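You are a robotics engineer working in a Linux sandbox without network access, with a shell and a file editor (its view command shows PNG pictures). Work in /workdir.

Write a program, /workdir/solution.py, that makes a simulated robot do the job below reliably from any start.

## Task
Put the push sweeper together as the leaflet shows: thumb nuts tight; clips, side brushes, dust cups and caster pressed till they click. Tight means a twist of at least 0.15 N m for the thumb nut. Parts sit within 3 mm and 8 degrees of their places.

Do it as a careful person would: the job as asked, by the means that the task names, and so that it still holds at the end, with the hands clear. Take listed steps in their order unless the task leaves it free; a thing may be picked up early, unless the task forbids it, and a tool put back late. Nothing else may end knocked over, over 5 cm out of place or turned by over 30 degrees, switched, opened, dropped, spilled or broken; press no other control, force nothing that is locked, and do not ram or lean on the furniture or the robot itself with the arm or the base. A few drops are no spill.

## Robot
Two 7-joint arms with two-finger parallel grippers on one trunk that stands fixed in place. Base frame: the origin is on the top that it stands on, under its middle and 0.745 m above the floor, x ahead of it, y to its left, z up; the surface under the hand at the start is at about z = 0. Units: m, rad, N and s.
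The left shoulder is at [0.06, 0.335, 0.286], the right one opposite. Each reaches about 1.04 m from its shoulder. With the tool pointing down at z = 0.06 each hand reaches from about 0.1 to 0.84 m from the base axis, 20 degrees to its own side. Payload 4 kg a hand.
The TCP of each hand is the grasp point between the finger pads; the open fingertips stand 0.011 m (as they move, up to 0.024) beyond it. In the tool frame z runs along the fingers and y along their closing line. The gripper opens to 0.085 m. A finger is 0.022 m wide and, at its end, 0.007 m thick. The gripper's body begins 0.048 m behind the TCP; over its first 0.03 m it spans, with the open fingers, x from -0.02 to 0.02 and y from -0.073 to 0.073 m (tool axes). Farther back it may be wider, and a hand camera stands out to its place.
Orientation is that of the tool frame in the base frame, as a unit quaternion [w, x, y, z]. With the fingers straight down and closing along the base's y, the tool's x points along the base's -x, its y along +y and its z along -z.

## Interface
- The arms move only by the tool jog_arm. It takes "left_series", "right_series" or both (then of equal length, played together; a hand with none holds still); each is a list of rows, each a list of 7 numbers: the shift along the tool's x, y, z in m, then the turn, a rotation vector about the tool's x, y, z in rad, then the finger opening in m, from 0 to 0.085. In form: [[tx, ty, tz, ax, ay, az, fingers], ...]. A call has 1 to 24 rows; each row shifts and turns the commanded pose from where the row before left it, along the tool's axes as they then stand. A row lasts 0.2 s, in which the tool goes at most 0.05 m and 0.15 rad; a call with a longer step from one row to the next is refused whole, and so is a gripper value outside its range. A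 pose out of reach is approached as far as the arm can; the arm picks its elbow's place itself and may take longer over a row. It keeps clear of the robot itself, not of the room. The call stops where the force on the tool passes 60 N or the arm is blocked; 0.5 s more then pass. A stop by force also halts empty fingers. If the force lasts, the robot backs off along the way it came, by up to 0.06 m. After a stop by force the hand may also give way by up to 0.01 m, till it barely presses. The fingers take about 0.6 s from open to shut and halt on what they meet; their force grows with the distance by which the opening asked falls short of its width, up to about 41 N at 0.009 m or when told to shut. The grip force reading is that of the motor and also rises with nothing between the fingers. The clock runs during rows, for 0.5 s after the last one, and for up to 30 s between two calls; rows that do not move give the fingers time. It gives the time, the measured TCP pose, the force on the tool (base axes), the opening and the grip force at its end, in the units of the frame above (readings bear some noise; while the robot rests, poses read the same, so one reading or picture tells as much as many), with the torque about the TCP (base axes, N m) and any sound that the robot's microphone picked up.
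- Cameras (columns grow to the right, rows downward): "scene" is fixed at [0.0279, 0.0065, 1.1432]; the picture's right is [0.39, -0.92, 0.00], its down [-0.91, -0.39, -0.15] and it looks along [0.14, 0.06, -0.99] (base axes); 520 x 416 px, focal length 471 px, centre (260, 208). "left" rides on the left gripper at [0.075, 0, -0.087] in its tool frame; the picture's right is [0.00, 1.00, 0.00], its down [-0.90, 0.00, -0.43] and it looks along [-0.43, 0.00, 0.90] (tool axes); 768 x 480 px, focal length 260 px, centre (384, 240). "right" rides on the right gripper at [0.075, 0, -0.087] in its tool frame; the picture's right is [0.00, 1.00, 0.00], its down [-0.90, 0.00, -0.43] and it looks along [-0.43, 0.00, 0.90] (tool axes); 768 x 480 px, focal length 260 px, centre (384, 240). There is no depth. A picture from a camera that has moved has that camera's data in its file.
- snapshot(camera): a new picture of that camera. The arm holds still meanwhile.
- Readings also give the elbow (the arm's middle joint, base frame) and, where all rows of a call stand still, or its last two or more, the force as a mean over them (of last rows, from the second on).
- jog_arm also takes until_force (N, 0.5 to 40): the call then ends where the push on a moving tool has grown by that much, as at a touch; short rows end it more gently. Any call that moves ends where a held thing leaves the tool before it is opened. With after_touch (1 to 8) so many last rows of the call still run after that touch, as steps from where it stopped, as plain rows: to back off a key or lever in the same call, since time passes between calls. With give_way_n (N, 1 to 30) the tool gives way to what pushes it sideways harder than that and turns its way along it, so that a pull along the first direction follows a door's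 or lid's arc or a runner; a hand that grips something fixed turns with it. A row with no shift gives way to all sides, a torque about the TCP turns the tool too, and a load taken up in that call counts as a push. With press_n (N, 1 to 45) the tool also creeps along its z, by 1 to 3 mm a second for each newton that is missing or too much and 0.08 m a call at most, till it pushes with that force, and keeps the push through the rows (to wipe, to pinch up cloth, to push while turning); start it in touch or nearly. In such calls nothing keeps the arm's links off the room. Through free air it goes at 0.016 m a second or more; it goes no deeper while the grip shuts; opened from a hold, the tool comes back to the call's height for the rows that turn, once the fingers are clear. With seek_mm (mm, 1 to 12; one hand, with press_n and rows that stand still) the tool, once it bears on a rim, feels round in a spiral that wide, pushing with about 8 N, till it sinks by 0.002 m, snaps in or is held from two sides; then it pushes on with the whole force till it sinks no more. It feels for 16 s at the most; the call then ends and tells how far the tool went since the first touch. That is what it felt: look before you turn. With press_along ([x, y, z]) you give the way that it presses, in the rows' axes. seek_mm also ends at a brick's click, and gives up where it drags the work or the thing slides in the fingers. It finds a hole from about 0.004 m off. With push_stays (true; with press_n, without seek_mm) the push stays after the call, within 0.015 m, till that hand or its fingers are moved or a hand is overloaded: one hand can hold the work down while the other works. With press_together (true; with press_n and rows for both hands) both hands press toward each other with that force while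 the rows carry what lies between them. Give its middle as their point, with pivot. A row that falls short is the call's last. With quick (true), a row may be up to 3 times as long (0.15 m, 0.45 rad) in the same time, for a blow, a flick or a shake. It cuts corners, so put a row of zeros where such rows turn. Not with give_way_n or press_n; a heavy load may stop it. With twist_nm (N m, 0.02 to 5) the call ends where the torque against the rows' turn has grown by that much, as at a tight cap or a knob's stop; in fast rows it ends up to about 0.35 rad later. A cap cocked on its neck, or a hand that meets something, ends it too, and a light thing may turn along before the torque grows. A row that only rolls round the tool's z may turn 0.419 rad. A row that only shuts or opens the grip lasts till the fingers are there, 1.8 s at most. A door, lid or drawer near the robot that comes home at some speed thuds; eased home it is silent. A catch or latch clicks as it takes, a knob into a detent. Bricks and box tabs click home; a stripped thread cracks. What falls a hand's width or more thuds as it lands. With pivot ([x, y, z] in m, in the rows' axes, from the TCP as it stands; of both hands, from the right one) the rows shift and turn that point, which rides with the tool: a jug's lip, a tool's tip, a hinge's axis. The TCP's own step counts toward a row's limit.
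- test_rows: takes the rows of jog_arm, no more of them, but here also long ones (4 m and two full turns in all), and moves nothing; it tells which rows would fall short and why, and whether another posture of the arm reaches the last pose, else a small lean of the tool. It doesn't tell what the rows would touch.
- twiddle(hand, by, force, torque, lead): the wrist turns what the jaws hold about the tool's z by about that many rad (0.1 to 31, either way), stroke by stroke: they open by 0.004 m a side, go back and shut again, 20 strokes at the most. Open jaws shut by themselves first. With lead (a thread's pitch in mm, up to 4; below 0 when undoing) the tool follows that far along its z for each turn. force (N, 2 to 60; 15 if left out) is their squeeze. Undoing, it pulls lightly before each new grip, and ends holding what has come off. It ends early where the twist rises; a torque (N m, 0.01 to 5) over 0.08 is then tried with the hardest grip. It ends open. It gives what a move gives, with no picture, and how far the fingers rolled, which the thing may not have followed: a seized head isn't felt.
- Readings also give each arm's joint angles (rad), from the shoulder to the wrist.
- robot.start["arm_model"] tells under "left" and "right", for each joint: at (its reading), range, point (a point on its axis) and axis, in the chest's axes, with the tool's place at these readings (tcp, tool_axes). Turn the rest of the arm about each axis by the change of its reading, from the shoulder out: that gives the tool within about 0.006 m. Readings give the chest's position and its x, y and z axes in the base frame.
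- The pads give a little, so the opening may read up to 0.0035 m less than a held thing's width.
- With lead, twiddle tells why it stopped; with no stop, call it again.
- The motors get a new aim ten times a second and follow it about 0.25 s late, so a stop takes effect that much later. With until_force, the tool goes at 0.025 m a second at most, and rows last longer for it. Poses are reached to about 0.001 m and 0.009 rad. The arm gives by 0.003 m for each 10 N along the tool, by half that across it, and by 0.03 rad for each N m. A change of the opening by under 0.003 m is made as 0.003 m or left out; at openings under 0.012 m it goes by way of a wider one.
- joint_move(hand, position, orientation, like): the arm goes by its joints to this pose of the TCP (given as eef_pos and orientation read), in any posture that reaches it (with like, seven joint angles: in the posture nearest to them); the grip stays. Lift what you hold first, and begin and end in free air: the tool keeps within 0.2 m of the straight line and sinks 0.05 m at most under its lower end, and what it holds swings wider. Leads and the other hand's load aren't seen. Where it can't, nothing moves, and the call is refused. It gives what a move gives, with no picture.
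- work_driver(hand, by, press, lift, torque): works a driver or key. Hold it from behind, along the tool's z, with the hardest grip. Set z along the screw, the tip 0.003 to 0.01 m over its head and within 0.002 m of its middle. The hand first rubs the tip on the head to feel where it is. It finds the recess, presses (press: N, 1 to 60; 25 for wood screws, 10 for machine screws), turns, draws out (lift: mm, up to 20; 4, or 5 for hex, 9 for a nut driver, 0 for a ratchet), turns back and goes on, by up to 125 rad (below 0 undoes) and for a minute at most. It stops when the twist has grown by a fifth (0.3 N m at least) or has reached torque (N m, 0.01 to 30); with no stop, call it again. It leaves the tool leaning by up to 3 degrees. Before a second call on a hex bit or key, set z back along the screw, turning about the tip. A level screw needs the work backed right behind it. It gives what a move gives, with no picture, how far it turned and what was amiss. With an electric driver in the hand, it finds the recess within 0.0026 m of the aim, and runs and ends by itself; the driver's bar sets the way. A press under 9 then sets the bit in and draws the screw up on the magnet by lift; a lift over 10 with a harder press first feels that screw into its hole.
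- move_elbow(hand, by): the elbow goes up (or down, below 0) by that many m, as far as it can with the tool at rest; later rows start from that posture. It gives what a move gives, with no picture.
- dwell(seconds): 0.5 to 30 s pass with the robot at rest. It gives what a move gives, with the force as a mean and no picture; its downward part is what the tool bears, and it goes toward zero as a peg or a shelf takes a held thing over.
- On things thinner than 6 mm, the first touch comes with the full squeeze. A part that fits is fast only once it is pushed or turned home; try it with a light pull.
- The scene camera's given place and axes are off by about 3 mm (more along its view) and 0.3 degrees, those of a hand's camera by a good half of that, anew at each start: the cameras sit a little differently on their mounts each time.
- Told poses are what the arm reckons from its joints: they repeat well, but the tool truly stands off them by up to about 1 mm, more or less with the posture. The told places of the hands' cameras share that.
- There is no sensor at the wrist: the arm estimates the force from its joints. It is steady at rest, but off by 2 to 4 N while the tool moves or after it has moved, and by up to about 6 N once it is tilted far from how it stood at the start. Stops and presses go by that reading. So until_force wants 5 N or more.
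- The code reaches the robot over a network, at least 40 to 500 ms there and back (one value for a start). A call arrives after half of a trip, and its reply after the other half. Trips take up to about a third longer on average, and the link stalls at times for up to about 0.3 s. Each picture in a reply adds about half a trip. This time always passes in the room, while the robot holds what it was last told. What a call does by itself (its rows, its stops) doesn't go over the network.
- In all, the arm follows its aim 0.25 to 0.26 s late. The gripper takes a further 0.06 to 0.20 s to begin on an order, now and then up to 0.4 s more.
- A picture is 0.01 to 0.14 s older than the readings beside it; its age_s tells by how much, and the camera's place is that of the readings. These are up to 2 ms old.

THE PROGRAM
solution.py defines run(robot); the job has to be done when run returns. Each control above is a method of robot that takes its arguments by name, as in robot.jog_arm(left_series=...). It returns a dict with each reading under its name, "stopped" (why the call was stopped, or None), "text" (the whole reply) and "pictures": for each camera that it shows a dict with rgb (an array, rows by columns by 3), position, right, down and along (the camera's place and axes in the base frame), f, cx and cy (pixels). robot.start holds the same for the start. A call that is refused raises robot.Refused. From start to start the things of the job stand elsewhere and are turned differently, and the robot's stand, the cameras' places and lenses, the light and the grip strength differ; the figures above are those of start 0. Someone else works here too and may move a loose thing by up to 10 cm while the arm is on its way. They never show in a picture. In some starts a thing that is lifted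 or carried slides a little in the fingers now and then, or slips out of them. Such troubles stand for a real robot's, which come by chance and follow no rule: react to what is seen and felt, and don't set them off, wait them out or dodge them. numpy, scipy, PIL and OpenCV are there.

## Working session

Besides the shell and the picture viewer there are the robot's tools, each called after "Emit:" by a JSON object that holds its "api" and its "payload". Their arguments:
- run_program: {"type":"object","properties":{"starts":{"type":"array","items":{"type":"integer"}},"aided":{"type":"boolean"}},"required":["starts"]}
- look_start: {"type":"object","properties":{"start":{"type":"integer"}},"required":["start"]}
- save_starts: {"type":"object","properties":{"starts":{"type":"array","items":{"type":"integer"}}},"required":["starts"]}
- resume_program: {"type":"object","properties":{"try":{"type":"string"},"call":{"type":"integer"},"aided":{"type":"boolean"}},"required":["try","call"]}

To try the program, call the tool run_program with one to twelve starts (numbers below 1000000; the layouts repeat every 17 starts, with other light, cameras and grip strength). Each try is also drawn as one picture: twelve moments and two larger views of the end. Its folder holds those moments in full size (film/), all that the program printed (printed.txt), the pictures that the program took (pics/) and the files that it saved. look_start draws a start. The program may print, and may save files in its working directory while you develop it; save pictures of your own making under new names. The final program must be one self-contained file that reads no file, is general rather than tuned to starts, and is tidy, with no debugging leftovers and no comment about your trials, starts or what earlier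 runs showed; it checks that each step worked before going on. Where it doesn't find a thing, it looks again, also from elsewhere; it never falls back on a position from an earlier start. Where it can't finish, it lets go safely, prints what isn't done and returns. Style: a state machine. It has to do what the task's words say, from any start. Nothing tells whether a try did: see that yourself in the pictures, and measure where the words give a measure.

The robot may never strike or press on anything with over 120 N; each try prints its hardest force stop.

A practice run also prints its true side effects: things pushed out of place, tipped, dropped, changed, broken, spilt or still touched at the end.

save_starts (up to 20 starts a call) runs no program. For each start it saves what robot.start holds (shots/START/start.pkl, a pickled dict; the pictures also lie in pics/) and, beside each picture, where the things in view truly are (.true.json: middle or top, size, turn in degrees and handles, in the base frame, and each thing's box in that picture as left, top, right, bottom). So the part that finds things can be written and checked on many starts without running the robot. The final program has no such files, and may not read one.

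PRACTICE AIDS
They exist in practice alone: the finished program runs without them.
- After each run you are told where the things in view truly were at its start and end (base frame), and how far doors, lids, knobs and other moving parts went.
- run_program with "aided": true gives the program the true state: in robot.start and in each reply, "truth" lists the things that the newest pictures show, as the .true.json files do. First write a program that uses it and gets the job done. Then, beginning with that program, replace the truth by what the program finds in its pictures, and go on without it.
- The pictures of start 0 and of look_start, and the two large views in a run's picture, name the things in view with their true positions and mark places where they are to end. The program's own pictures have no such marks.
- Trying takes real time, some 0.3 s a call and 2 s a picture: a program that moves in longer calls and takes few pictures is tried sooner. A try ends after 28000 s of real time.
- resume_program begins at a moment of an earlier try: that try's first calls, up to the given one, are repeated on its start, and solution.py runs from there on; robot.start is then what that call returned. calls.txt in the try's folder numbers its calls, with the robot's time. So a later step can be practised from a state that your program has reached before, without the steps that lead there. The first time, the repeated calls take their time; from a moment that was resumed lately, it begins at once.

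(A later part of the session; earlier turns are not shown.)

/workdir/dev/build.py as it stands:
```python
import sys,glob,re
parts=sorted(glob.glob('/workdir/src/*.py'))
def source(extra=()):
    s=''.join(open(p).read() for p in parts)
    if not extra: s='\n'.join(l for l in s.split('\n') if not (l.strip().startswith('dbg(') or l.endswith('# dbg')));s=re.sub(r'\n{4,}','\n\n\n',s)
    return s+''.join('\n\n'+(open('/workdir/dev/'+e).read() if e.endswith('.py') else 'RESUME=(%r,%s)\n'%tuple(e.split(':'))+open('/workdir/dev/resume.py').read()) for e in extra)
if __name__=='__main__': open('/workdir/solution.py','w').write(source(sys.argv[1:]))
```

```bash
cd /workdir; cat src/k_job.py | head -330
```

```text
# ---------------------------------------------------------------- the job

class State(Enum):
    GET_BEARINGS = auto()
    SURVEY = auto()
    CHOOSE = auto()
    SEARCH = auto()
    APPROACH = auto()
    GRASP = auto()
    SET_ASIDE = auto()
    ALIGN = auto()
    INSERT = auto()
    START_THREAD = auto()
    SCREW_DOWN = auto()
    TIGHTEN = auto()
    RELEASE = auto()
    CHECK = auto()
    PRESS = auto()
    RECORD = auto()
    RECOVER = auto()
    FIND_SHELL = auto()
    GIVE_UP = auto()
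    CLEAR_HANDS = auto()
    DONE = auto()


PATIENCE = 70                   # rounds of the state machine that one part may take
AIMS = np.array([(0, 0), (0, 0), (0.8, 0), (-0.8, 0), (0, 0.8), (0, -0.8), (1.7, 0), (-1.7, 0), (1, 1.5), (-1, -1.5),
                 (1, -1.5), (-1, 1.5), (2.7, 0), (-2.7, 0)]) * MM        # along and across the pads
WAY_INTO_BAY = [(1.3, -1.8, 6.6, 4), (1.3, 1.1, 6.6, 4), (1.3, 0.9, 6.4, 0), (-1.6, 0.7, 6.3, 0),
                (-1.3, 0.6, 0.5, 0)]      # a cup's leading edge: mm ahead, lengthwise and up, and degrees of dip
PITCH, NEARLY_DOWN, NUDGE, TIGHT = 1.0 * MM, 0.4 * MM, 0.075, 0.21


def off(a, b):  # dbg
    d = inverse(b) @ a  # dbg
    return f'{(d[:3, 3] / MM).round(2)} {(turn_of(d) / DEG).round(1)}'  # dbg


class Job:
    """The state machine: each state is the method of the same name, and returns the next state."""

    def __init__(self, robot):
        self.robot, self.room = robot, Room()
        self.arms = left, right = Arm(robot, "left", self.room), Arm(robot, "right", self.room)
        left.other, right.other = right, left
        self.scout, self.planner = Scout(self.room, self.arms), Planner(self.room, self.arms)
        self.first_views = []
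        self.begin_afresh()

    def begin_afresh(self):
        """Forgets what concerned only the part just fitted."""
        self.plan, self.setback, self.staged = None, None, False
        self.rounds, self.troubles = 0, 0
        self.last_place, self.leads = None, []
        self.is_placed = self.is_tight = self.has_slid_down = self.has_fallen = self.room.heard_click = False
        self.rejections = 0                             # of the way in which the part sits, since it was last taken

    def run(self, state=State.GET_BEARINGS):
        while state is not State.DONE:
            dbg(state.name, self.arms[0].reading['time'])
            try:
                state = getattr(self, state.name.lower())()
            except MISHAPS as setback:
                dbg(__import__('traceback').format_exc()) if not isinstance(setback, Setback) else 0
                print(f"{state.name}: {setback}")
                self.setback, self.troubles, self.rounds = setback, self.troubles + 1, self.rounds + 2
                state = State.RECOVER if self.rounds < PATIENCE + 12 else State.GIVE_UP
        left = [f"{kind.name} ({len(self.room.open_places[kind])})" for kind in self.room.wanted]
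        print("not done: " + ", ".join(left) if left else "the sweeper is put together")

    @property
    def arm(self):
        return self.plan.arm

    @property
    def kind(self):
        return self.plan.part.kind

    @property
    def placed(self):
        """The part as it will be at the end of its trip."""
        plan = self.plan
        return Part(plan.part.shape, plan.goal if plan.place is None else self.room.shell.frame @ plan.goal, self.kind)

    def seat(self, above=0.0):
        """The tool's pose when the part is so far above the end of its trip."""
        return shifted(self.placed.frame @ self.plan.grasp, EZ * above)

    def hover(self):
        """The tool's pose before it comes down to take the part."""
        return backed_off(self.plan.part.frame @ self.plan.grasp, rise_of(self.plan.part))

    def gap(self):
        return self.arm.tool[2, 3] - self.seat()[2, 3]

    def sits(self, part, place):
        height = part and part.height_over(self.room.shell.frame @ place)
        return height is not None and height < part.kind.headroom

    # ---- finding things

    def get_bearings(self):
        """Finds the shell and the leaflet. While the shell shows poorly, the hands look again from farther back."""
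        room = self.room
        for arm in self.arms:
            centres, radii = arm.chain.beads(arm.posture[None], FULL_OPEN)
            room.widen(centres[0], radii)
            room.widen(arm.chain.shoulder, 0.1)
            room.on_table = np.vstack([room.on_table, arm.chain.shoulder[:2]])
            if self.troubles:
                arm.draw_in(max(0.55 - 0.08 * self.troubles, 0.3))
        room.widen(np.zeros(3), 0.2)
        self.first_views = views = self.first_views[:2] + [arm.look() for arm in self.arms]
        shell, agreement = find_shell(views)
        dbg('  bearings', round(agreement, 2), shell[:2, 3])
        if agreement < max(0.5 - 0.1 * self.troubles, 0.2):
            raise Setback("the shell is not in sight")
        room.shell, room.leaflet = Thing(SHELL, shell), Thing(LEAFLET, find_leaflet(views, shell))
        room.widen(room.leaflet.corners, 0)
        self.scout.stake_out(room.shell, ELBOW_ROOM)
        self.scout.doubt(room.shell.centre, 0.5)
        for arm in self.arms:
            arm.draw_in(0.55)
        return State.SURVEY

    def survey(self):
        room, scout = self.room, self.scout
        for arm in self.arms:
            if not arm.calibrated:
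                for view in scout.calibrate(arm):
                    scout.notice(view)
                for _ in range(3):
                    scout.look_round([arm])
        for _ in range(6):
            seen = [part.kind for part in room.loose if part.evidence > 0.2]
            if all(seen.count(kind) >= len(kind.places) for kind in KINDS):
                break
            scout.look_round()
        scout.surroundings = LEAST_ROOM
        dbg([(p.kind.name, round(p.evidence, 2)) for p in sorted(self.room.parts, key=lambda p: KINDS.index(p.kind))])
        return State.CHOOSE

    def choose(self):
        room, self.plan, self.is_placed, self.room.hoped = self.room, None, False, 0.0
        self.rounds += 1
        if not room.wanted or self.rounds > PATIENCE:
            return State.CLEAR_HANDS
        kind = room.wanted[0]
        places = room.open_places[kind]
        parts = sorted((part for part in room.loose if part.kind is kind and part.is_sure),
                       key=lambda part: -part.trust - max(part.evidence, part.studied))[:len(places)]
        if len(parts) < len(places):
            return State.SEARCH
        for part in parts:
            if not part.studied and (kind is CASTER or not part.is_upright or self.troubles > 1):
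                self.scout.study(part)
                return State.CHOOSE
        parts, may_stage = [part for part in parts if room.is_in_shell(part.centre)][:1] or parts, not self.staged
        for part, place in itertools.product(parts, places):
            if self.sits(part, place):
                parts, places, may_stage = [part], [place], False
        self.plan, self.leads = self.planner.best(parts, places, may_stage), []
        if self.plan is None or self.plan.cost > 5:
            for part in parts:
                self.scout.stake_out(part, ELBOW_ROOM)
            self.plan = self.planner.best(parts, places, may_stage)
        for beyond in (0.015, 0.035, 0.065, 0.1, 0.15):
            if self.plan is None:
                room.hoped = beyond * ~room.walled
                self.plan = self.planner.best(parts, places, may_stage)
        if self.plan is None:
            for part in parts:
                part.studied = False
            raise Setback(f"no grasp on the {kind.name} can be reached")
        dbg('PLAN', kind.name, self.plan.arm.side, round(self.plan.cost, 2), 'staged' if self.plan.place is None else self.plan.place[:3, 3], self.plan.part.centre.round(3), 'w', round(self.plan.width / MM, 1), 'lean', round(math.acos(np.clip(-(self.plan.part.frame @ self.plan.grasp)[2, 2], -1, 1)) / DEG), round(math.acos(np.clip(-self.seat()[2, 2], -1, 1)) / DEG))
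        take = self.plan.part.frame @ self.plan.grasp
        room.hope_only_for(self.arm.extents(self.arm.chain.solve(np.array([take, self.hover(), self.seat()]))[0]))
        return State.APPROACH

    def search(self):
        """One step in the search for a part: at doubtful sightings, where it last was, then everywhere."""
        room, scout, kind, last = self.room, self.scout, self.room.wanted[0], self.last_place
        unsure = [part for part in room.loose if part.kind is kind and not part.is_sure
                  and not any(other.kind is kind and other.overlaps(part) for other in scout.dismissed)]
        likely = [part for part in unsure if part.evidence > 0.12 or len(self.leads) == 1]
        if likely:
            scout.study(max(likely, key=lambda part: part.evidence))
            return State.CHOOSE
        if not self.leads:
            if last is not None:
                scout.doubt(last, 0.15)
                self.leads += [scout.look_round] * (0 if room.is_in_shell(last, 0.02) else 2)
                self.leads += [partial(scout.rummage, kind, last, 0.08)]
            self.leads += [scout.look_round] * 3 + [partial(scout.rummage, kind, room.shell.centre, 0.14)]
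            self.leads += [partial(scout.doubt, room.shell.centre, 0.7)] + [scout.look_round] * 8
            self.leads += [scout.dismissed.clear]
        self.leads.pop(0)()
        return State.CHOOSE

    # ---- taking a part

    def approach(self):
        arm, part, planned, hover = self.arm, self.plan.part, self.plan.part.frame, self.hover()
        arm.other.park([hover, self.seat(0.05)])
        if not arm.can_open_wide(arm.chain.solve(hover[None])[0][0]):
            arm.set_grip(self.plan.width + 2 * self.plan.play)
        arm.travel(hover)
        arm.open_wide()
        self.last_place = part.centre
        is_in_place = self.plan.place is not None and self.sits(part, self.plan.place)
        if is_in_place and (self.rejections < 2 or self.kind.threaded):
            self.room.parts.remove(part)
            return State.RELEASE
        score = self.scout.notice(arm.look()).get(part, 0)
        if not part.studied and score < part.kind.doubt + 0.1:
            part.evidence = min(part.evidence, 0.3)
        is_there = part in self.room.parts and part.is_sure
        dbg('  seen', round(score, 2), is_there, off(part.frame, planned))
        is_as_planned = norm(apply(planned, part.shape.centre) - part.centre) < 0.012 and (
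            norm(turn_of(part.frame @ inverse(planned))) < 20 * DEG)
        return State.GRASP if is_there and is_as_planned and self.planner.can_take(self.plan) else State.CHOOSE

    def grasp(self):
        plan, arm, part, room = self.plan, self.arm, self.plan.part, self.room
        arm.grip = min(plan.width + 2 * plan.play, FULL_OPEN)
        arm.slide(backed_off(part.frame @ plan.grasp, 0.03))
        free = leeway((1, 1, 1), (3, 3, 3)) if part.askew else leeway((20, 20, 0.4), (0, 0, 20))
        frame, agreement = refit(arm.look(), part, leeway((3, 3, 0), (0, 0, 3)) * (not part.askew), free,
                                 others=[room.shell] + room.fitted)
        dbg('  close', round(agreement, 2), off(frame, part.frame))
        part.evidence, part.studied = 0.3, False
        if agreement < 0.45 * part.score:
            raise Setback(f"the {part.kind.name} is no longer where it was")
        target = frame @ plan.grasp
        if not arm.sink(target, unit((backed_off(target, 1) - target)[:3, 3])):
            raise Setback(f"the fingers met something on their way to the {part.kind.name}")
        arm.set_grip(0)
        missed = inverse(arm.tool) @ target
        dbg('  width', round(arm.opening / MM, 1), 'missed', off(target, arm.tool), arm.force)
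        if abs(arm.opening - plan.width) > 2 * MM + 0.03 * plan.width:
            raise Setback(f"the fingers don't find the {part.kind.name} as it was seen")
        plan.grasp = plan.grasp @ inverse(pose(missed[:3, 3] * (1, 0, 1), turn(turn_of(missed) * EY)))
        room.parts.remove(part)
        room.stands += [part.stand] * bool(part.stand)
        arm.load, plan.width = Part(part.shape, inverse(plan.grasp), part.kind), arm.opening
        room.heard_click, self.has_fallen, self.rejections = False, False, 0
        if part.askew:
            arm.step(shifted(arm.aim, self.planner.way_out(arm)), 2 * MM)
        arm.slide(shifted(arm.aim, EZ * rise_of(arm.carried)))
        return State.SET_ASIDE if plan.place is None else State.ALIGN

    def follow_load(self, view):
        """Takes note of how the part lies between the pads; tells whether it has slid or turned there."""
        arm, tool = self.arm, view.told @ inverse(CAMERA)
        load, axes = arm.load.at(tool @ arm.load.frame), arm.level_axes
        outline = Outline(view, load)
        stayed = outline.agreement(settle([outline], load, leeway((0.4, 0.4, 0.7), (0.5, 1, 1)), axes, (3, 2, 2)))
        choices = [refit(view, load, leeway((along, 0, down), (0, 14, 0)),
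                         leeway((along + 0.3, 0.4, down + 0.3), (0.5, 8, 1)), axes) for along, down in ((0, 8), (5, 0))]
        choices = [(agreement - 0.06 * order, frame) for order, (frame, agreement) in enumerate(choices)
                   if load.at(frame).centre[2] < load.centre[2] + MM]
        agreement, frame = max(choices, key=lambda choice: choice[0], default=(0, load.frame))
        shift, twist = load.offset_from(frame)
        has_slid = agreement > max(stayed + 0.18, 0.5) and (shift > 1.2 * MM or twist > 3 * DEG)
        dbg('  load', round(stayed, 2), round(agreement, 2), ((load.at(frame).centre - load.centre) @ axes / MM).round(1), round(twist / DEG, 1), round(arm.opening / MM, 1), 'SLID' * int(has_slid))
        load = load.at(frame) if has_slid else load
        if load.shape.radius > 0.04:        # a long part shows even how it has settled
            frame, agreement = fit(view, load, leeway((1.5, 0.5, 2), (1, 3, 1.5)), axes)
            dbg('  settled', round(agreement, 2), ((load.at(frame).centre - load.centre) @ axes / MM).round(1), (turn_of(frame @ inverse(load.frame)) @ axes / DEG).round(1))
            load = load.at(frame) if agreement > 0.62 else load
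        arm.load.frame = inverse(tool) @ load.frame
        self.plan.grasp = inverse(arm.load.frame)
        return has_slid

    def carry_on(self, places):
        """Finds a new goal for the part in the fingers."""
        plan = self.planner.onward(self.plan, places)
        self.plan = plan or replace(self.plan, goal=self.plan.part.frame, place=None)
        return State.SET_ASIDE if self.plan.place is None else State.ALIGN

    def set_aside(self):
        arm, part = self.arm, self.placed
        arm.other.park([arm.tool, self.seat(0.05)])
        arm.travel(self.seat(rise_of(part)))
        view = arm.look()
        has_slid = self.follow_load(view)
        self.scout.notice(view, [arm.carried])
        is_taken = any(other.overlaps(part) for other in self.room.loose if other.is_sure)
        if self.rounds < PATIENCE and (has_slid or is_taken):
            self.rounds += 4
            return self.carry_on([])
        arm.slide(self.seat(0.015))
        arm.sink(self.seat(0.5 * MM))
        part.evidence, self.last_place, self.staged = 0.25, part.centre, True
        self.room.parts.append(part)
        self.let_go(WIDE_PLAY)
        self.scout.notice(arm.look())
        return State.CHOOSE

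    def let_go(self, play):
        arm = self.arm
        arm.load = None
        arm.set_grip(max(arm.opening, self.plan.width + 2 * play))
        arm.slide(backed_off(arm.aim, max(CARRY_HEIGHT + 0.025 - arm.aim[2, 3], 0.03)), 0.008)
        arm.open_wide()

    # ---- fitting it

    def sight(self):
        """Looks at the shell and the held part; tells whether either is far from where it was taken to be."""
        view, before = self.arm.look(), self.seat()
        self.follow_load(view)
        self.scout.track_shell(view, [self.arm.carried])
        dbg('  seat', off(self.seat(), before))
        change = inverse(before) @ self.seat()
        return norm(change[:3, 3]) > 0.012 or norm(turn_of(change)) > 5 * DEG

    def align(self):
        if self.carry_on([self.plan.place]) is State.SET_ASIDE:
            return State.SET_ASIDE
        arm = self.arm
        arm.other.park([arm.tool, self.seat(0.05)])
        arm.travel(self.seat(rise_of(self.placed)))
        if self.sight():
            return self.back_out()
        arm.slide(self.seat(self.kind.entry + 4 * MM))
        return self.back_out() if self.sight() else State.INSERT
```

```bash
cd /workdir; sed -n 331,600p src/k_job.py
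```

```text
    def back_out(self):
        """Lifts the part clear, to come at its place anew."""
        self.arm.slide(shifted(self.arm.aim, EZ * max(rise_of(self.placed) - self.gap(), 0)))
        self.rounds += 4
        return State.ALIGN if self.rounds < PATIENCE else self.carry_on([])

    def ways_into_bay(self):
        """The tool's poses that feel a dust cup into its bay: one end dips past its stop and is drawn against it, the
        other follows, and then the back is drawn against its rail. Either end may lead, where the arm has room."""
        cup, arm, ways = self.placed, self.arm, []
        for end in (1, -1, 0):
            edge, axes = apply(cup.frame, EY * end * cup.shape.high[1]), cup.frame[:3, :3]
            moves = [np.r_[axes @ (ahead, end * along, up) * MM, axes @ EX * -end * dip * DEG]
                     for ahead, along, up, dip in WAY_INTO_BAY]
            ways.append(np.array([nudged(self.seat(), move, edge) for move in moves]))
        strains = [arm.strain(way[:2], arm.opening, self.room.obstacles()).max() for way in ways[:2]]
        dbg('  ways', np.round(strains, 2))
        return [ways[k] for k in np.argsort(strains) if math.isfinite(strains[k])] or ways[2:]

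    def lower_into_bay(self, aim, attempt):
        ways = self.ways_into_bay()
        first, *steps, last = [shifted(tool, aim) for tool in ways[attempt % len(ways)]]
        if self.arm.sink(first):
            for tool in steps:
                self.arm.step(tool, 2 * MM)
            self.arm.sink(last)

    def insert(self):
        arm, kind = self.arm, self.kind
        low = kind.entry - 3 * MM if kind is NUT else 0.5 * MM
        for attempt, aim in enumerate(AIMS @ arm.level_axes.T[:2]):
            if attempt:
                arm.slide(shifted(arm.aim, EZ * (kind.entry + 4 * MM - self.gap())), 4 * MM)
                if self.sight():
                    return self.back_out()
                arm.slide(shifted(self.seat(kind.entry + 3 * MM), aim), 4 * MM)
            enough = min((2.2 + 0.4 * attempt + 1.3 * kind.clicks) * MM, kind.nearly_in)
            enough = kind.entry + 1.2 * MM if kind is NUT else enough
            target = shifted(self.seat(low), aim)
            if kind is CUP:
                self.lower_into_bay(aim, attempt)
            else:
                arm.sink(target)
            for share in (0.25, -0.25, 0.5) * kind.meshes:
                if enough < self.gap() < kind.entry - 4 * MM:
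                    arm.sink(nudged(target, np.r_[0, 0, 0, EZ * share * kind.period], self.placed.centre))
            dbg('  insert', attempt, 'gap', round(self.gap() / MM, 1), ((arm.tool[:3, 3] - self.seat()[:3, 3]) @ self.room.shell.frame[:3, :2] / MM).round(1), arm.force)
            if self.gap() < enough or kind.clicks and self.room.heard_click:
                break
        else:
            raise Setback(f"the {kind.name} doesn't go into its place")
        self.is_placed = True
        for force in (18, 30) * kind.clicks:
            if not self.room.heard_click:
                arm.push_down(force)
                dbg('  push', force, 'gap', round(self.gap() / MM, 1), arm.force, self.room.heard_click)
        return State.START_THREAD if kind is NUT else State.RELEASE

    def start_thread(self):
        arm = self.arm
        arm.push_down(8, np.tile(np.r_[0, 0, 0, EZ * STROKE / 16], (16, 1)))
        dbg('  started', round(self.gap() / MM, 1), arm.force, round(arm.twist, 3))
        self.has_slid_down = self.gap() < 3.5 * MM
        return State.RELEASE

    def height_of_nut(self):
        """How far the nut between the open fingers stands above its seat, as the camera sees it."""
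        view = self.arm.look()
        before = self.seat()  # dbg
        self.scout.track_shell(view, [self.placed])
        nut = self.scout.at_place(self.placed, [view])
        dbg('  gap', round(self.gap() / MM, 1), 'shell yaw', round(yaw_of(self.room.shell.frame) / DEG, 1), off(self.seat(), before), self.arm.posture.round(2))
        if nut is None:
            raise Setback("the thumb nut is not on its stud")
        return nut.height_over(self.placed.frame)

    def grip_nut(self, height, depth):
        """Takes the nut at the beginning of a stroke, and bears down on it as far as the arm gives by that depth."""
        arm = self.arm
        arm.slide(self.seat(height))
        arm.set_grip(0)
        if abs(arm.opening - self.plan.width) > 2.5 * MM:
            raise Setback("the fingers don't find the thumb nut")
        arm.step(shifted(arm.aim, -EZ * depth), 2 * MM)

    def free_nut(self):
        arm = self.arm
        arm.step(shifted(arm.aim, EZ * (arm.tool[2, 3] - arm.aim[2, 3])), 2 * MM)
        arm.set_grip(self.plan.width + 2 * WIDE_PLAY)

    def screw_down(self):
        arm, lead, midway = self.arm, PITCH * STROKE / math.tau, spun(EZ * STROKE / 2)
        arm.other.park([self.seat(0.05) @ midway])
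        arm.travel(self.seat(0.05) @ midway)
        arm.grip = self.plan.width + 2 * WIDE_PLAY
        arm.slide(self.seat(NUT.entry + 4 * MM) @ midway)
        for _ in range(10):
            levels = np.arange(self.height_of_nut(), NEARLY_DOWN + lead, -lead)[:3]
            if not len(levels):
                return State.TIGHTEN
            for level in levels:
                self.grip_nut(level, 2 * MM)
                is_stiff = arm.roll(STROKE, 0.2, PITCH, twist_nm=0.35)
                dbg('  stroke', is_stiff, round(arm.twist, 2), arm.force) if is_stiff else 0
                self.free_nut()
                if is_stiff:
                    break
        raise Setback("the thumb nut doesn't run down its thread")

    def turn_against_twist(self, idle):
        """One short stroke, bearing down to hold the shell; gives the turn after which the nut felt tight, if any."""
        arm, twists, before = self.arm, [], self.room.shell.frame
        self.grip_nut(0, 7 * MM)
        while len(twists) < 3 or len(twists) < 14 and np.mean(twists[-3:]) < TIGHT:
            arm.roll(NUDGE, NUDGE)
            twists.append(arm.twist - idle)
        dbg('  twists', np.round(twists, 2), arm.force, off(arm.tool, self.seat()))
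        self.free_nut()
        is_down = self.height_of_nut() < 0.8 * MM
        dragged = norm(turn_of(self.room.shell.frame @ inverse(before)))
        if is_down and (np.mean(twists[-3:]) >= TIGHT or dragged > 5 * DEG):
            return len(twists) * NUDGE - dragged
        return math.inf

    def tighten(self):
        """The twist is read against that of an empty stroke. A tight nut resists again as soon as it is taken anew."""
        arm, idle, has_resisted = self.arm, [], False
        arm.slide(self.seat(MM))
        for _ in range(9):
            arm.roll(1.5 * NUDGE, 2 * NUDGE)
            idle.append(arm.twist)
        dbg('  idle', np.round(idle, 2))
        for _ in range(12):
            free_turn = self.turn_against_twist(np.mean(idle))
            if has_resisted and free_turn < 30 * DEG:
                self.is_tight = True
                return State.RELEASE
            has_resisted = math.isfinite(free_turn)
        self.rounds += PATIENCE // 4
        raise Setback("the thumb nut doesn't get tight")

    def release(self):
        self.is_placed = True
        self.let_go(CLOSE_PLAY)
        return State.CHECK

    def check(self):
        scout, kind, view = self.scout, self.kind, self.arm.look()
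        scout.track_shell(view, [self.placed])
        self.last_place, found = self.placed.centre, scout.at_place(self.placed, [view])
        if self.is_tight or kind.clicks and self.room.heard_click:
            return State.RECORD
        if self.has_slid_down:
            overturned = scout.at_place(self.placed.at(self.placed.frame @ NUT.rests[-1]), [view])
            if overturned and overturned.score > 0.85 * (found.score if found else 0):
                self.has_slid_down = False
                return self.reject(overturned, "the thumb nut is upside down")
        if self.has_fallen or not self.sits(found, self.plan.place):
            views = scout.views_of(self.placed.centre, 0.7 * self.placed.shape.radius)
            found = scout.at_place(self.placed, views)
        if not self.sits(found, self.plan.place):
            return self.reject(found, f"the {kind.name} doesn't sit in its place")
        return State.SCREW_DOWN if kind is NUT else State.PRESS if kind.clicks else State.RECORD

    def reject(self, part, reason):
        """The part counts as loose again, and is looked for if it wasn't seen."""
        print(reason)
        self.room.parts += [part] if part and (part.score > 0.55 or not part.studied) else []
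        self.rejections, self.troubles, self.rounds = self.rejections + 1, self.troubles + 1, self.rounds + 2
        return State.CHOOSE

    def press(self):
        arm, tool = self.arm, self.planner.pressing(self.arm, self.placed)
        if tool is not None:
            arm.other.park([tool])
            arm.travel(shifted(tool, EZ * 0.04))
            arm.set_grip(0)
            arm.slide(shifted(tool, EZ * 0.01))
            arm.sink(tool)
            for force in (25, 35, 45):
                if not self.room.heard_click:
                    arm.push_down(force)
                    dbg('  press', force, off(arm.tool, tool), arm.force, self.room.heard_click)
            arm.slide(shifted(tool, EZ * 0.04))
            arm.open_wide()
        if self.room.heard_click:
            return State.RECORD
        return self.reject(replace(self.placed, evidence=0.25), f"the {self.kind.name} doesn't click")

    def record(self):
        plan, room = self.plan, self.room
        room.parts.append(Part(plan.part.shape, plan.goal, self.kind, fitted=True))
        room.open_places[self.kind] = [place for place in room.open_places[self.kind] if place is not plan.place]
        self.begin_afresh()
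        return State.CHOOSE

    # ---- setbacks, and the end

    def recover(self):
        """Frees the hand from where the setback left it."""
        if self.room.shell is None:
            return State.GET_BEARINGS
        if self.plan:
            arm = self.arm
            if isinstance(self.setback, Slip):
                self.has_fallen = True
                self.last_place = apply(arm.tool, apply(inverse(self.plan.grasp), self.kind.shape.centre))
                is_over_goal = norm((self.last_place - self.placed.centre)[:2]) < 4 * MM
                self.is_placed |= self.plan.place is not None and is_over_goal
            elif not self.scout.has_lost_shell:
                self.planner.shun(arm, arm.tool)
            self.is_placed |= bool(self.kind.clicks and arm.load and self.room.heard_click)
            if arm.load and not self.is_placed:
                arm.step(shifted(arm.aim, EZ * max(CARRY_HEIGHT - arm.carried.corners[:, 2].min(), 0)), 8 * MM)
            else:
                self.let_go(CLOSE_PLAY if self.is_placed else self.plan.play)
        return State.FIND_SHELL if self.scout.has_lost_shell else self.take_up_again([])

    def find_shell(self):
        self.scout.find_shell_again()
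        return self.take_up_again([self.plan.place] if self.plan and self.plan.place is not None else [])

    def take_up_again(self, places):
        """The state in which the work goes on after a setback; a part in the fingers may go to these places."""
        if self.is_placed:
            return State.CHECK
        if self.plan and self.arm.load:
            return self.carry_on(places)
        if self.plan:
            self.scout.notice(self.arm.look())
        return State.CHOOSE if all(arm.calibrated for arm in self.arms) or self.rounds > PATIENCE else State.SURVEY

    def give_up(self):
        """Sets down what is still held, straight below where it is, and lifts the open hands."""
        for arm in self.arms:
            with suppress(*MISHAPS):
                if arm.load:
                    arm.sink(shifted(arm.aim, -EZ * arm.carried.corners[:, 2].min()))
            arm.load = None
            with suppress(*MISHAPS):
                arm.set_grip(arm.opening + 2 * CLOSE_PLAY)
                arm.step(backed_off(arm.aim, max(0.15 - arm.aim[2, 3], 0)), 8 * MM)
        return State.CLEAR_HANDS

    def clear_hands(self):
        for arm in self.arms:
            with suppress(*MISHAPS):
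                arm.park()
        return State.DONE


def run(robot):
    Job(robot).run()
```

```bash
cd /workdir; cat src/i_plan.py; cat dev/lib.py
```

```text
# ---------------------------------------------------------------- choosing an arm and a grasp

CARRY_HEIGHT = 0.074
WIDE_PLAY, CLOSE_PLAY = 5 * MM, 2 * MM
SECOND_TRIP, TURNING_TRIP = 1.0, 5.0         # costs
STROKE = 120 * DEG              # the turn that a nut is given in one grip


def rise_of(thing):
    """How far a thing has to be lifted to pass over all the others."""
    return max(CARRY_HEIGHT - thing.corners[:, 2].min(), 0.03)


def backed_off(tools, rise):
    """The poses from which open fingers come down: straight above, but in the plane of their pads."""
    way = EZ - tools[..., :3, 1] * tools[..., 2:3, 1]
    result = tools.copy()
    result[..., :3, 3] += way * rise / np.maximum(way[..., 2:], 0.5)
    return result


def poise(tools, openings, weight):
    """The cost of the tool's lean, for rows of poses with one opening each; infinite where it meets the table."""
    lean, slant = arc(-tools[..., 2, 2]), np.abs(tools[..., 2, 1])
    cost = np.where((lean < 72 * DEG) & (slant < 0.6), weight * lean ** 2 + 5 * slant ** 2, math.inf)
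    for opening in np.unique(openings):
        beads, chosen = hand_beads(round(opening / MM)), np.isfinite(cost) & (openings == opening)[:, None]
        heights = (tools[chosen][:, 2, :3] @ beads[:, :3].T + tools[chosen][:, 2, 3:] - beads[:, 3]).min(1)
        cost[chosen] += np.where(heights > 0.7 * MM, np.maximum(1 - heights / (3 * MM), 0), math.inf)
    return cost


@lru_cache(maxsize=None)
def landings(kind):
    """The ways to set a part down: its frames when it is let go, those in which it then rests, and their costs."""
    ways = (EX,) if kind.spins is ROUND else (EX, -EX, EY, -EY)
    choices = [(rest, rest, TURNING_TRIP * trips) for rest, trips in zip(kind.rests, kind.trips)]
    choices += [(spun(way * angle * DEG) @ kind.rests[0], kind.rests[0], 1.5 * angle / max(kind.rights_itself, 30))
                for angle in range(10, kind.rights_itself + 1, 10) for way in ways]
    frames, rests, costs = zip(*((frame @ spin, rest @ spin, cost)
                                 for frame, rest, cost in choices for spin in kind.spins))
    frames = [shifted(frame, -EZ * apply(frame, kind.shape.corners)[:, 2].min()) for frame in frames]
    return np.array(frames), np.array(rests), np.array(costs)


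@dataclass(eq=False)
class Plan:
    """One trip of one part."""
    arm: Arm
    part: Part
    grasp: np.ndarray           # the tool in the part's frame
    width: float
    goal: np.ndarray            # the part's frame at the end, in the shell's frame if it goes to a place
    cost: float
    place: np.ndarray = None
    play: float = WIDE_PLAY     # between the part and each open finger, where it is taken


def cheapest(plans):
    return min((plan for plan in plans if plan and math.isfinite(plan.cost)), key=lambda plan: plan.cost, default=None)


class Planner:
    """Finds the easiest way to bring a part to a place, by way of a spot on the table where that helps."""

    def __init__(self, room, arms):
        self.room, self.arms = room, arms
        self.failures = []

    def shun(self, arm, tool):
        """Makes poses like this one dearer from now on."""
        self.failures.append((arm, tool))

    def costs(self, arm, tools, openings, rise, things, weight):
        """The cost of coming down to each pose; the rows of poses have one opening each."""
        cost = poise(tools, openings, weight)
        for tool in [tool for failed, tool in self.failures if failed is arm]:
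            near = norm(tools[..., :3, 3] - tool[:3, 3]) < 0.04
            cost += near * (0.3 + 1.5 * (np.sum(tools[..., :3, :3] * tool[:3, :3], (-2, -1)) > 2.6))
        for (height, share), opening in itertools.product(((0, 1), (0.012, 0), (rise, 1)), np.unique(openings)):
            usable = np.isfinite(cost) & (openings == opening)[:, None]
            strain = arm.strain(backed_off(tools[usable], height), opening, things)
            cost[usable] += strain if share else np.where(np.isfinite(strain), 0, math.inf)
        return cost

    def taking(self, arm, part, grasps, play, others):
        """The cost of each grasp (row) in each of its turns (column) on a part that lies so."""
        tools = part.frame @ part.kind.spins @ grasps.frames[:, None]
        return self.costs(arm, tools, grasps.widths + 2 * play, rise_of(part), others + [part], 1.5)

    def can_take(self, plan):
        """Whether the planned grasp is still free."""
        part, opening = plan.part, np.array([plan.width + 2 * plan.play])
        return math.isfinite(self.costs(plan.arm, (part.frame @ plan.grasp)[None, None], opening, rise_of(part),
                                        self.room.obstacles(part) + [part], 0)[0, 0])

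    def placing(self, arm, kind, grasps, place, others):
        """The same for a part in its place."""
        there = Thing(kind.shape, self.room.shell.frame @ place)
        tools = there.frame @ kind.spins @ grasps.frames[:, None]
        cost = self.costs(arm, tools, grasps.widths + 2 * CLOSE_PLAY, rise_of(there), others, 6)
        steps = range(-1, round(STROKE / math.tau * len(ROUND)) + 2) if kind.threaded else [0]
        return np.mean([np.roll(cost, step, 1) for step in steps], 0)

    def pressing(self, arm, part):
        """The pose in which shut fingers bear on the top of a part, or None."""
        grasps = from_above(0, part.shape.high[2] / MM)
        tools = (part.frame @ ROUND @ grasps.frames[:, None]).reshape(1, -1, 4, 4)
        cost = self.costs(arm, tools, np.zeros(1), 0.04, self.room.obstacles(), 10)[0]
        cost += 0.1 * (3 - np.sum(tools[0, :, :3, :3] * arm.tool[:3, :3], (1, 2)))
        return tools[0, cost.argmin()] if np.isfinite(cost).any() else None

    def best(self, parts, places, may_stage=True):
        """The next trip toward putting one of the parts into one of the places, or None."""
        kind = parts[0].kind
        placings = [(arm, place, self.placing(arm, kind, kind.grasps, place, self.room.obstacles()))
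                    for arm in self.arms for place in places]
        least = min(placing.min() for _, _, placing in placings)
        for play, grasps in itertools.product((WIDE_PLAY, CLOSE_PLAY), (kind.grasps, kind.pinches)):
            plan = cheapest(self.direct(part, placings, play, self.room.obstacles(part))
                            for part in parts if part.is_upright)
            if plan and (plan.cost < least + SECOND_TRIP + 0.8 or not may_stage):
                return plan
            staged = [self.staging(arm, part, grasps, play, placings) for part in parts for arm in self.arms
                      if part.is_upright or grasps is kind.pinches]
            plan = cheapest([plan] + staged)
            if plan:
                return plan
        return None

    def direct(self, part, placings, play, others):
        """The best trip from where a part stands straight to a place."""
        kind, plans = part.kind, []
        takings = {arm: self.taking(arm, part, kind.grasps, play, others) for arm in self.arms}
        for arm, place, placing in placings:
            costs = takings[arm].min(1) + placing.min(1)
            row = costs.argmin()
            first, last = kind.spins[takings[arm][row].argmin()], kind.spins[placing[row].argmin()]
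            plans.append(Plan(arm, part, first @ kind.grasps.frames[row], kind.grasps.widths[row],
                              place @ last @ inverse(first), costs[row], place, play))
        return cheapest(plans)

    def staging(self, arm, part, grasps, play, placings):
        """The best trip of this arm that leaves the part lying better than it does."""
        taking = self.taking(arm, part, grasps, play, self.room.obstacles(part))
        rows = np.flatnonzero(np.isfinite(taking.min(1)))
        holds = Grasps(part.kind.spins[taking.argmin(1)] @ grasps.frames, grasps.widths)[rows]
        plan = self.setting_down(arm, part, holds, taking.min(1)[rows], placings) if len(rows) else None
        return plan and replace(plan, play=play)

    def setting_down(self, arm, part, holds, so_far, placings=()):
        """The best of these holds, with a spot and a way to put the part on the table."""
        frames, rests, extra = landings(part.kind)
        others, spots = self.room.obstacles(part), self.free_spots(part)
        openings = holds.widths + 2 * WIDE_PLAY
        rough = so_far[:, None] + extra + poise(frames @ holds.frames[:, None], openings, 1.5)
        rows, columns = np.unravel_index(np.argsort(rough, None), rough.shape)
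        firsts = np.sort(np.unique(rows * 100 + np.round(extra[columns] * 10), return_index=True)[1])[:12]
        rows, columns = rows[firsts], columns[firsts]
        goals = spots @ frames[columns, None]
        costs = self.costs(arm, goals @ holds.frames[rows, None], openings[rows], CARRY_HEIGHT, others, 1.5)
        costs += (so_far[rows] + extra[columns] + SECOND_TRIP)[:, None]
        plans = []
        for spot in np.argsort(costs.min(0))[::2 if part.kind.spins is ROUND else 1][:24]:
            k = costs[:, spot].argmin()
            if not costs[k, spot] + 1 < min([plan.cost for plan in plans], default=math.inf):
                break
            staged = Part(part.shape, spots[spot] @ rests[columns[k]], part.kind)
            onward = self.outlook(staged, extra[columns[k]], placings, others) if placings else 0
            hold = holds[rows[k]]
            plans.append(Plan(arm, part, hold.frames, hold.widths, goals[k, spot], costs[k, spot] + onward))
        return cheapest(plans)

    def outlook(self, part, awkwardness, placings, others):
        """Roughly how hard it will be to get any farther with a part that lies so."""
        if part.is_upright:
            plan = self.direct(part, placings, WIDE_PLAY, others)
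            return min(plan.cost, 4) if plan else 4
        frames, _, extra = landings(part.kind)
        pinches, better = part.kind.pinches, extra < awkwardness
        putting = poise(frames[better] @ pinches.frames[:, None], pinches.widths + 2 * WIDE_PLAY, 1.5)
        putting = (putting + extra[better] % TURNING_TRIP).min(1)
        rows = np.isfinite(putting)
        return min([5] + [(self.taking(arm, part, pinches[rows], WIDE_PLAY, others).min(1) + putting[rows]).min() - 2
                          for arm in self.arms if rows.any()])

    def free_spots(self, part):
        """Frames, turned every way, on free spots of the table that both arms reach well."""
        room, cells, hull = self.room, table_grid(0.02)[0], ConvexHull(self.room.on_table).equations
        things = [t for t in room.clutter() + room.fixtures() if t is not part] + [a.chain.column() for a in self.arms]
        girth = min(part.shape.radius, 0.04 if part.shape.radius > 0.06 else 0.06)
        spine = np.linspace(-1, 1, 5)[:, None] * EY * (part.shape.radius - girth)

        def gaps_at(points):
            """The room left round the part's footprint; hardly any toward the edge of the known table."""
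            inland = -(points[:, :2] @ hull[:, :2].T + hull[:, 2]).max(1)
            gaps = np.min([thing.distance(points + EZ * 0.002, 0.2) for thing in things], 0) - girth
            return np.where(inland > 0.5 * girth, gaps, -1)

        cells = cells[gaps_at(cells) > -1]
        reaches = np.abs([norm((cells - arm.chain.shoulder)[:, :2]) - 0.43 for arm in self.arms])
        spots = []
        for yaw in np.arange(0, 180, 30) * DEG:
            gaps = np.min([gaps_at(cells + offset) for offset in np.unique(spine @ turn(EZ * yaw).T, axis=0)], 0)
            costs = reaches.max(0) + 0.5 * reaches.min(0) + 4 * np.maximum(0.045 - gaps, 0) + 100 * (gaps < 0.012)
            for _ in range(7):
                cell = cells[costs.argmin()]
                spots += [(costs.min(), flat_pose(*cell[:2], yaw + flip)) for flip in (0, math.pi)]
                costs[norm(cells - cell) < 0.09] = math.inf
        limit = max(100, min(cost for cost, _ in spots) + 0.05)
        return np.array([spot for cost, spot in spots if cost < limit])

    def way_out(self, arm):
        """The shift after which the part in the fingers can rise without catching under anything."""
        part, hand = arm.carried, hand_beads(round(arm.opening / MM))
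        things = [thing for thing in self.room.obstacles() if thing.distance(part.centre[None], 0.1)[0] < 0.1]
        points = np.vstack([apply(part.frame, part.shape.points[::2]), apply(arm.tool, hand[:, :3])])
        radii = np.r_[np.zeros(len(points) - len(hand)), hand[:, 3]]

        def catching(shift):
            lengths = np.arange(2.5, 50, 2.5)[:, None] * MM
            path = np.minimum(lengths, norm(shift)) * unit(shift) + np.maximum(lengths - norm(shift), 0) * EZ
            swept = (points + path[:, None]).reshape(-1, 3)
            gaps = np.array([(thing.distance(swept).reshape(len(path), -1) - radii).min(1) for thing in things])
            return np.sum(np.maximum(1 - gaps / MM, 0) ** 2) + 0.3 * norm(shift[:2]) / MM

        return min([EZ * 0.01] + [np.r_[spot, up] * MM for out in (6, 12, 20) for up in (3, 8, 15)
                                  for spot in circle(out, sides=8)], key=catching)

    def onward(self, plan, places):
        """A new goal for the part in the fingers: one of the places if that can be, else the table."""
        arm, kind = plan.arm, plan.part.kind
        hold, plans = Grasps(inverse(arm.load.frame)[None], np.array([plan.width])), []
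        for place in places:
            costs = self.placing(arm, kind, hold, place, self.room.obstacles())[0]
            plans.append(replace(plan, goal=place @ kind.spins[costs.argmin()], cost=costs.min(), place=place))
        return cheapest(plans) or self.setting_down(arm, plan.part, hold, np.zeros(1))
import sys,json,glob,pickle,time
sys.path.insert(0,'/workdir/dev')
import build as _b
for _p in _b.parts: exec(compile(open(_p).read(),_p,'exec'))
def dbg(*a): print(*a)
np.set_printoptions(precision=3,suppress=True,linewidth=200)
def start_of(s): return pickle.load(open(f'/workdir/shots/{s}/start.pkl','rb'))
def grid(ims,cols):
    h=max(i.shape[0] for i in ims);w=max(i.shape[1] for i in ims);W=np.zeros((h*((len(ims)+cols-1)//cols),w*cols,3),np.uint8)
    for k,i in enumerate(ims): W[k//cols*h:k//cols*h+i.shape[0],k%cols*w:k%cols*w+i.shape[1]]=i
    return W
def save(ims,cols,name='a'): cv2.imwrite(f'/workdir/v/{name}.png',grid(ims,cols)[...,::-1])
def load_pic(f):
    c=json.load(open(f.replace('.png','.json')));c={k:np.array(v) if isinstance(v,list) else v for k,v in c.items()};c['rgb']=cv2.imread(f)[...,::-1];return c
def tool_of(st,side):
    w,x,y,z=st[side+'_orientation'];return pose(st[side+'_eef_pos'],Rotation.from_quat([x,y,z,w]).as_matrix())
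def start_views(st):
    ch={s:Chain(st,s) for s in('left','right')};B=[POLE]
    for s,c in ch.items(): B+=[c.column(),Thing(hand_shape(85),tool_of(st,s))]
    out=[]
    for s,o in (('left','right'),('right','left')):
        v=View(st['pictures'][s],np.eye(4),B+ch[s].limbs(np.array(st[s+'_joint angles']))[:2]+ch[o].limbs(np.array(st[o+'_joint angles'])));out.append(v)
    return out
def canvas(v,scale=1): return cv2.resize(np.clip(v.image*130,0,255).astype(np.uint8),None,fx=scale,fy=scale,interpolation=cv2.INTER_CUBIC)
def dots(im,v,thing,scale=1,col=(255,0,0),others=(),r=8,off=(0,0)):
    o=Outline(v,thing,others)
    if len(o):
        for q in (o.drawn(thing.frame)[0]-off+0.5)*scale-0.5: cv2.circle(im,tuple((q*16).astype(int).tolist()),r,col,-1,cv2.LINE_AA,4)
def truth(s,name):
    th={}
    for f in glob.glob(f'/workdir/shots/{s}/pics/*.true.json'):
        for t in json.load(open(f))['things']:
            if t['name']==name: th[tuple(t['centre'])]=t
    return list(th.values())
class FakeRobot:
    Refused=RuntimeError
    def __init__(s,start): s.start=start
class Rec:
    def __init__(s,d):
        s.d=glob.glob(f'/workdir/runs/{d}')[0];s.log=pickle.load(open(s.d+'/log.pkl','rb'));s.room=Room();rb=FakeRobot(s.log['start'])
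        s.arms={k:Arm(rb,k,s.room) for k in('left','right')};s.arms['left'].other,s.arms['right'].other=s.arms['right'],s.arms['left']
        s.V=s.log['views'];s.files=sorted(glob.glob(s.d+'/pics/*t.png'))
    def set(s,i):
        e=s.V[i];a=s.arms[e['side']];a.reading=a.other.reading=e['reading'];a.mount=e['mount']
        s.room.shell=None if e['shell'] is None else Thing(SHELL,e['shell']);s.room.leaflet=None if e['leaflet'] is None else Thing(LEAFLET,e['leaflet'])
        if 'KINDS' in globals():
            K={k.name:k for k in KINDS};s.room.parts=[Part(K[n].shape,f,K[n],*t) for n,f,*t in e['parts']]
            if 'bounds' in e: s.room.bounds=e['bounds'];s.room.on_table=e['on_table'];s.room.stands=[Thing(K[n].stand,f) for n,f in e['stands']]
            a.load=e['load'] and Part(K[e['load'][0]].shape,e['load'][1],K[e['load'][0]])
        return a
    def file(s,i):
        e=s.V[i];fs=[f for f in s.files if f.endswith(e['side']+'.png') and np.allclose(json.load(open(f[:-3]+'json'))['position'],e['pos'],atol=1e-5)]
        return min(fs,key=lambda f:abs(int(f.split('/')[-1].split('_')[0])-e['n']))
    def view(s,i,mount=None):
        a=s.set(i)
        if mount is not None: a.mount=mount
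        a.camera_offsets=[np.array(e['pos'])-apply(tool_of(e['reading'],a.side),CAMERA[:3,3]) for e in s.V[:i] if e['side']==a.side]
        v=a.view_of(load_pic(s.file(i)));v.arm=a;v.n=s.V[i]['n'];return v
    def at(s,n): return [i for i,e in enumerate(s.V) if e['n']==n][0]
TN={'comb':'lint comb','roller':'brush roller','wheel':'sweeper wheel','clip':'axle clip','cover':'gear cover','caster':'ball caster'}
def label(im,v,p,scale=1,off=(0,0),col=(255,255,0)):
    q=(v.project(p.centre)-off)*scale;cv2.putText(im,f'{p.kind.name[:7]} {p.score:.2f}',(int(q[0])-25,int(q[1])-14),0,0.38,col,1,cv2.LINE_AA)

class Sim:
    "kinematic stand-in: joint_move and jog only"
    Refused=RuntimeError
    def __init__(s,start): s.start=start;s.ch={k:Chain(start,k) for k in('left','right')};s.st=dict(start);s.n=0
    def put(s,side,q):
        T=s.ch[side].forward(np.array(q)[None])[1][0];x,y,z,w=Rotation.from_matrix(T[:3,:3]).as_quat()
        s.st.update({side+'_joint angles':list(q),side+'_eef_pos':T[:3,3],side+'_orientation':[w,x,y,z],'stopped':None,'text':''});s.n+=1;return dict(s.st)
    def joint_move(s,hand,position,orientation,like): return s.put(hand,like)
    def jog_arm(s,**a):
        side='left' if 'left_series' in a else 'right';T=tool_of(s.st,side);q=np.array(s.st[side+'_joint angles'])
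        for r in a[side+'_series']:
            T=T@pose(r[:3],turn(r[3:6]))
            for _ in range(5):
                F=s.ch[side].forward(np.vstack([q,q+np.eye(7)*1e-4]))[1];e=lambda A:np.r_[A[:3,3]-F[0,:3,3],turn_of(A@inverse(F[0]))]
                q=q+np.linalg.pinv(np.array([e(f) for f in F[1:]]).T/1e-4)@e(T)
        s.st[side+'_width']=r[6];return s.put(side,q)
```

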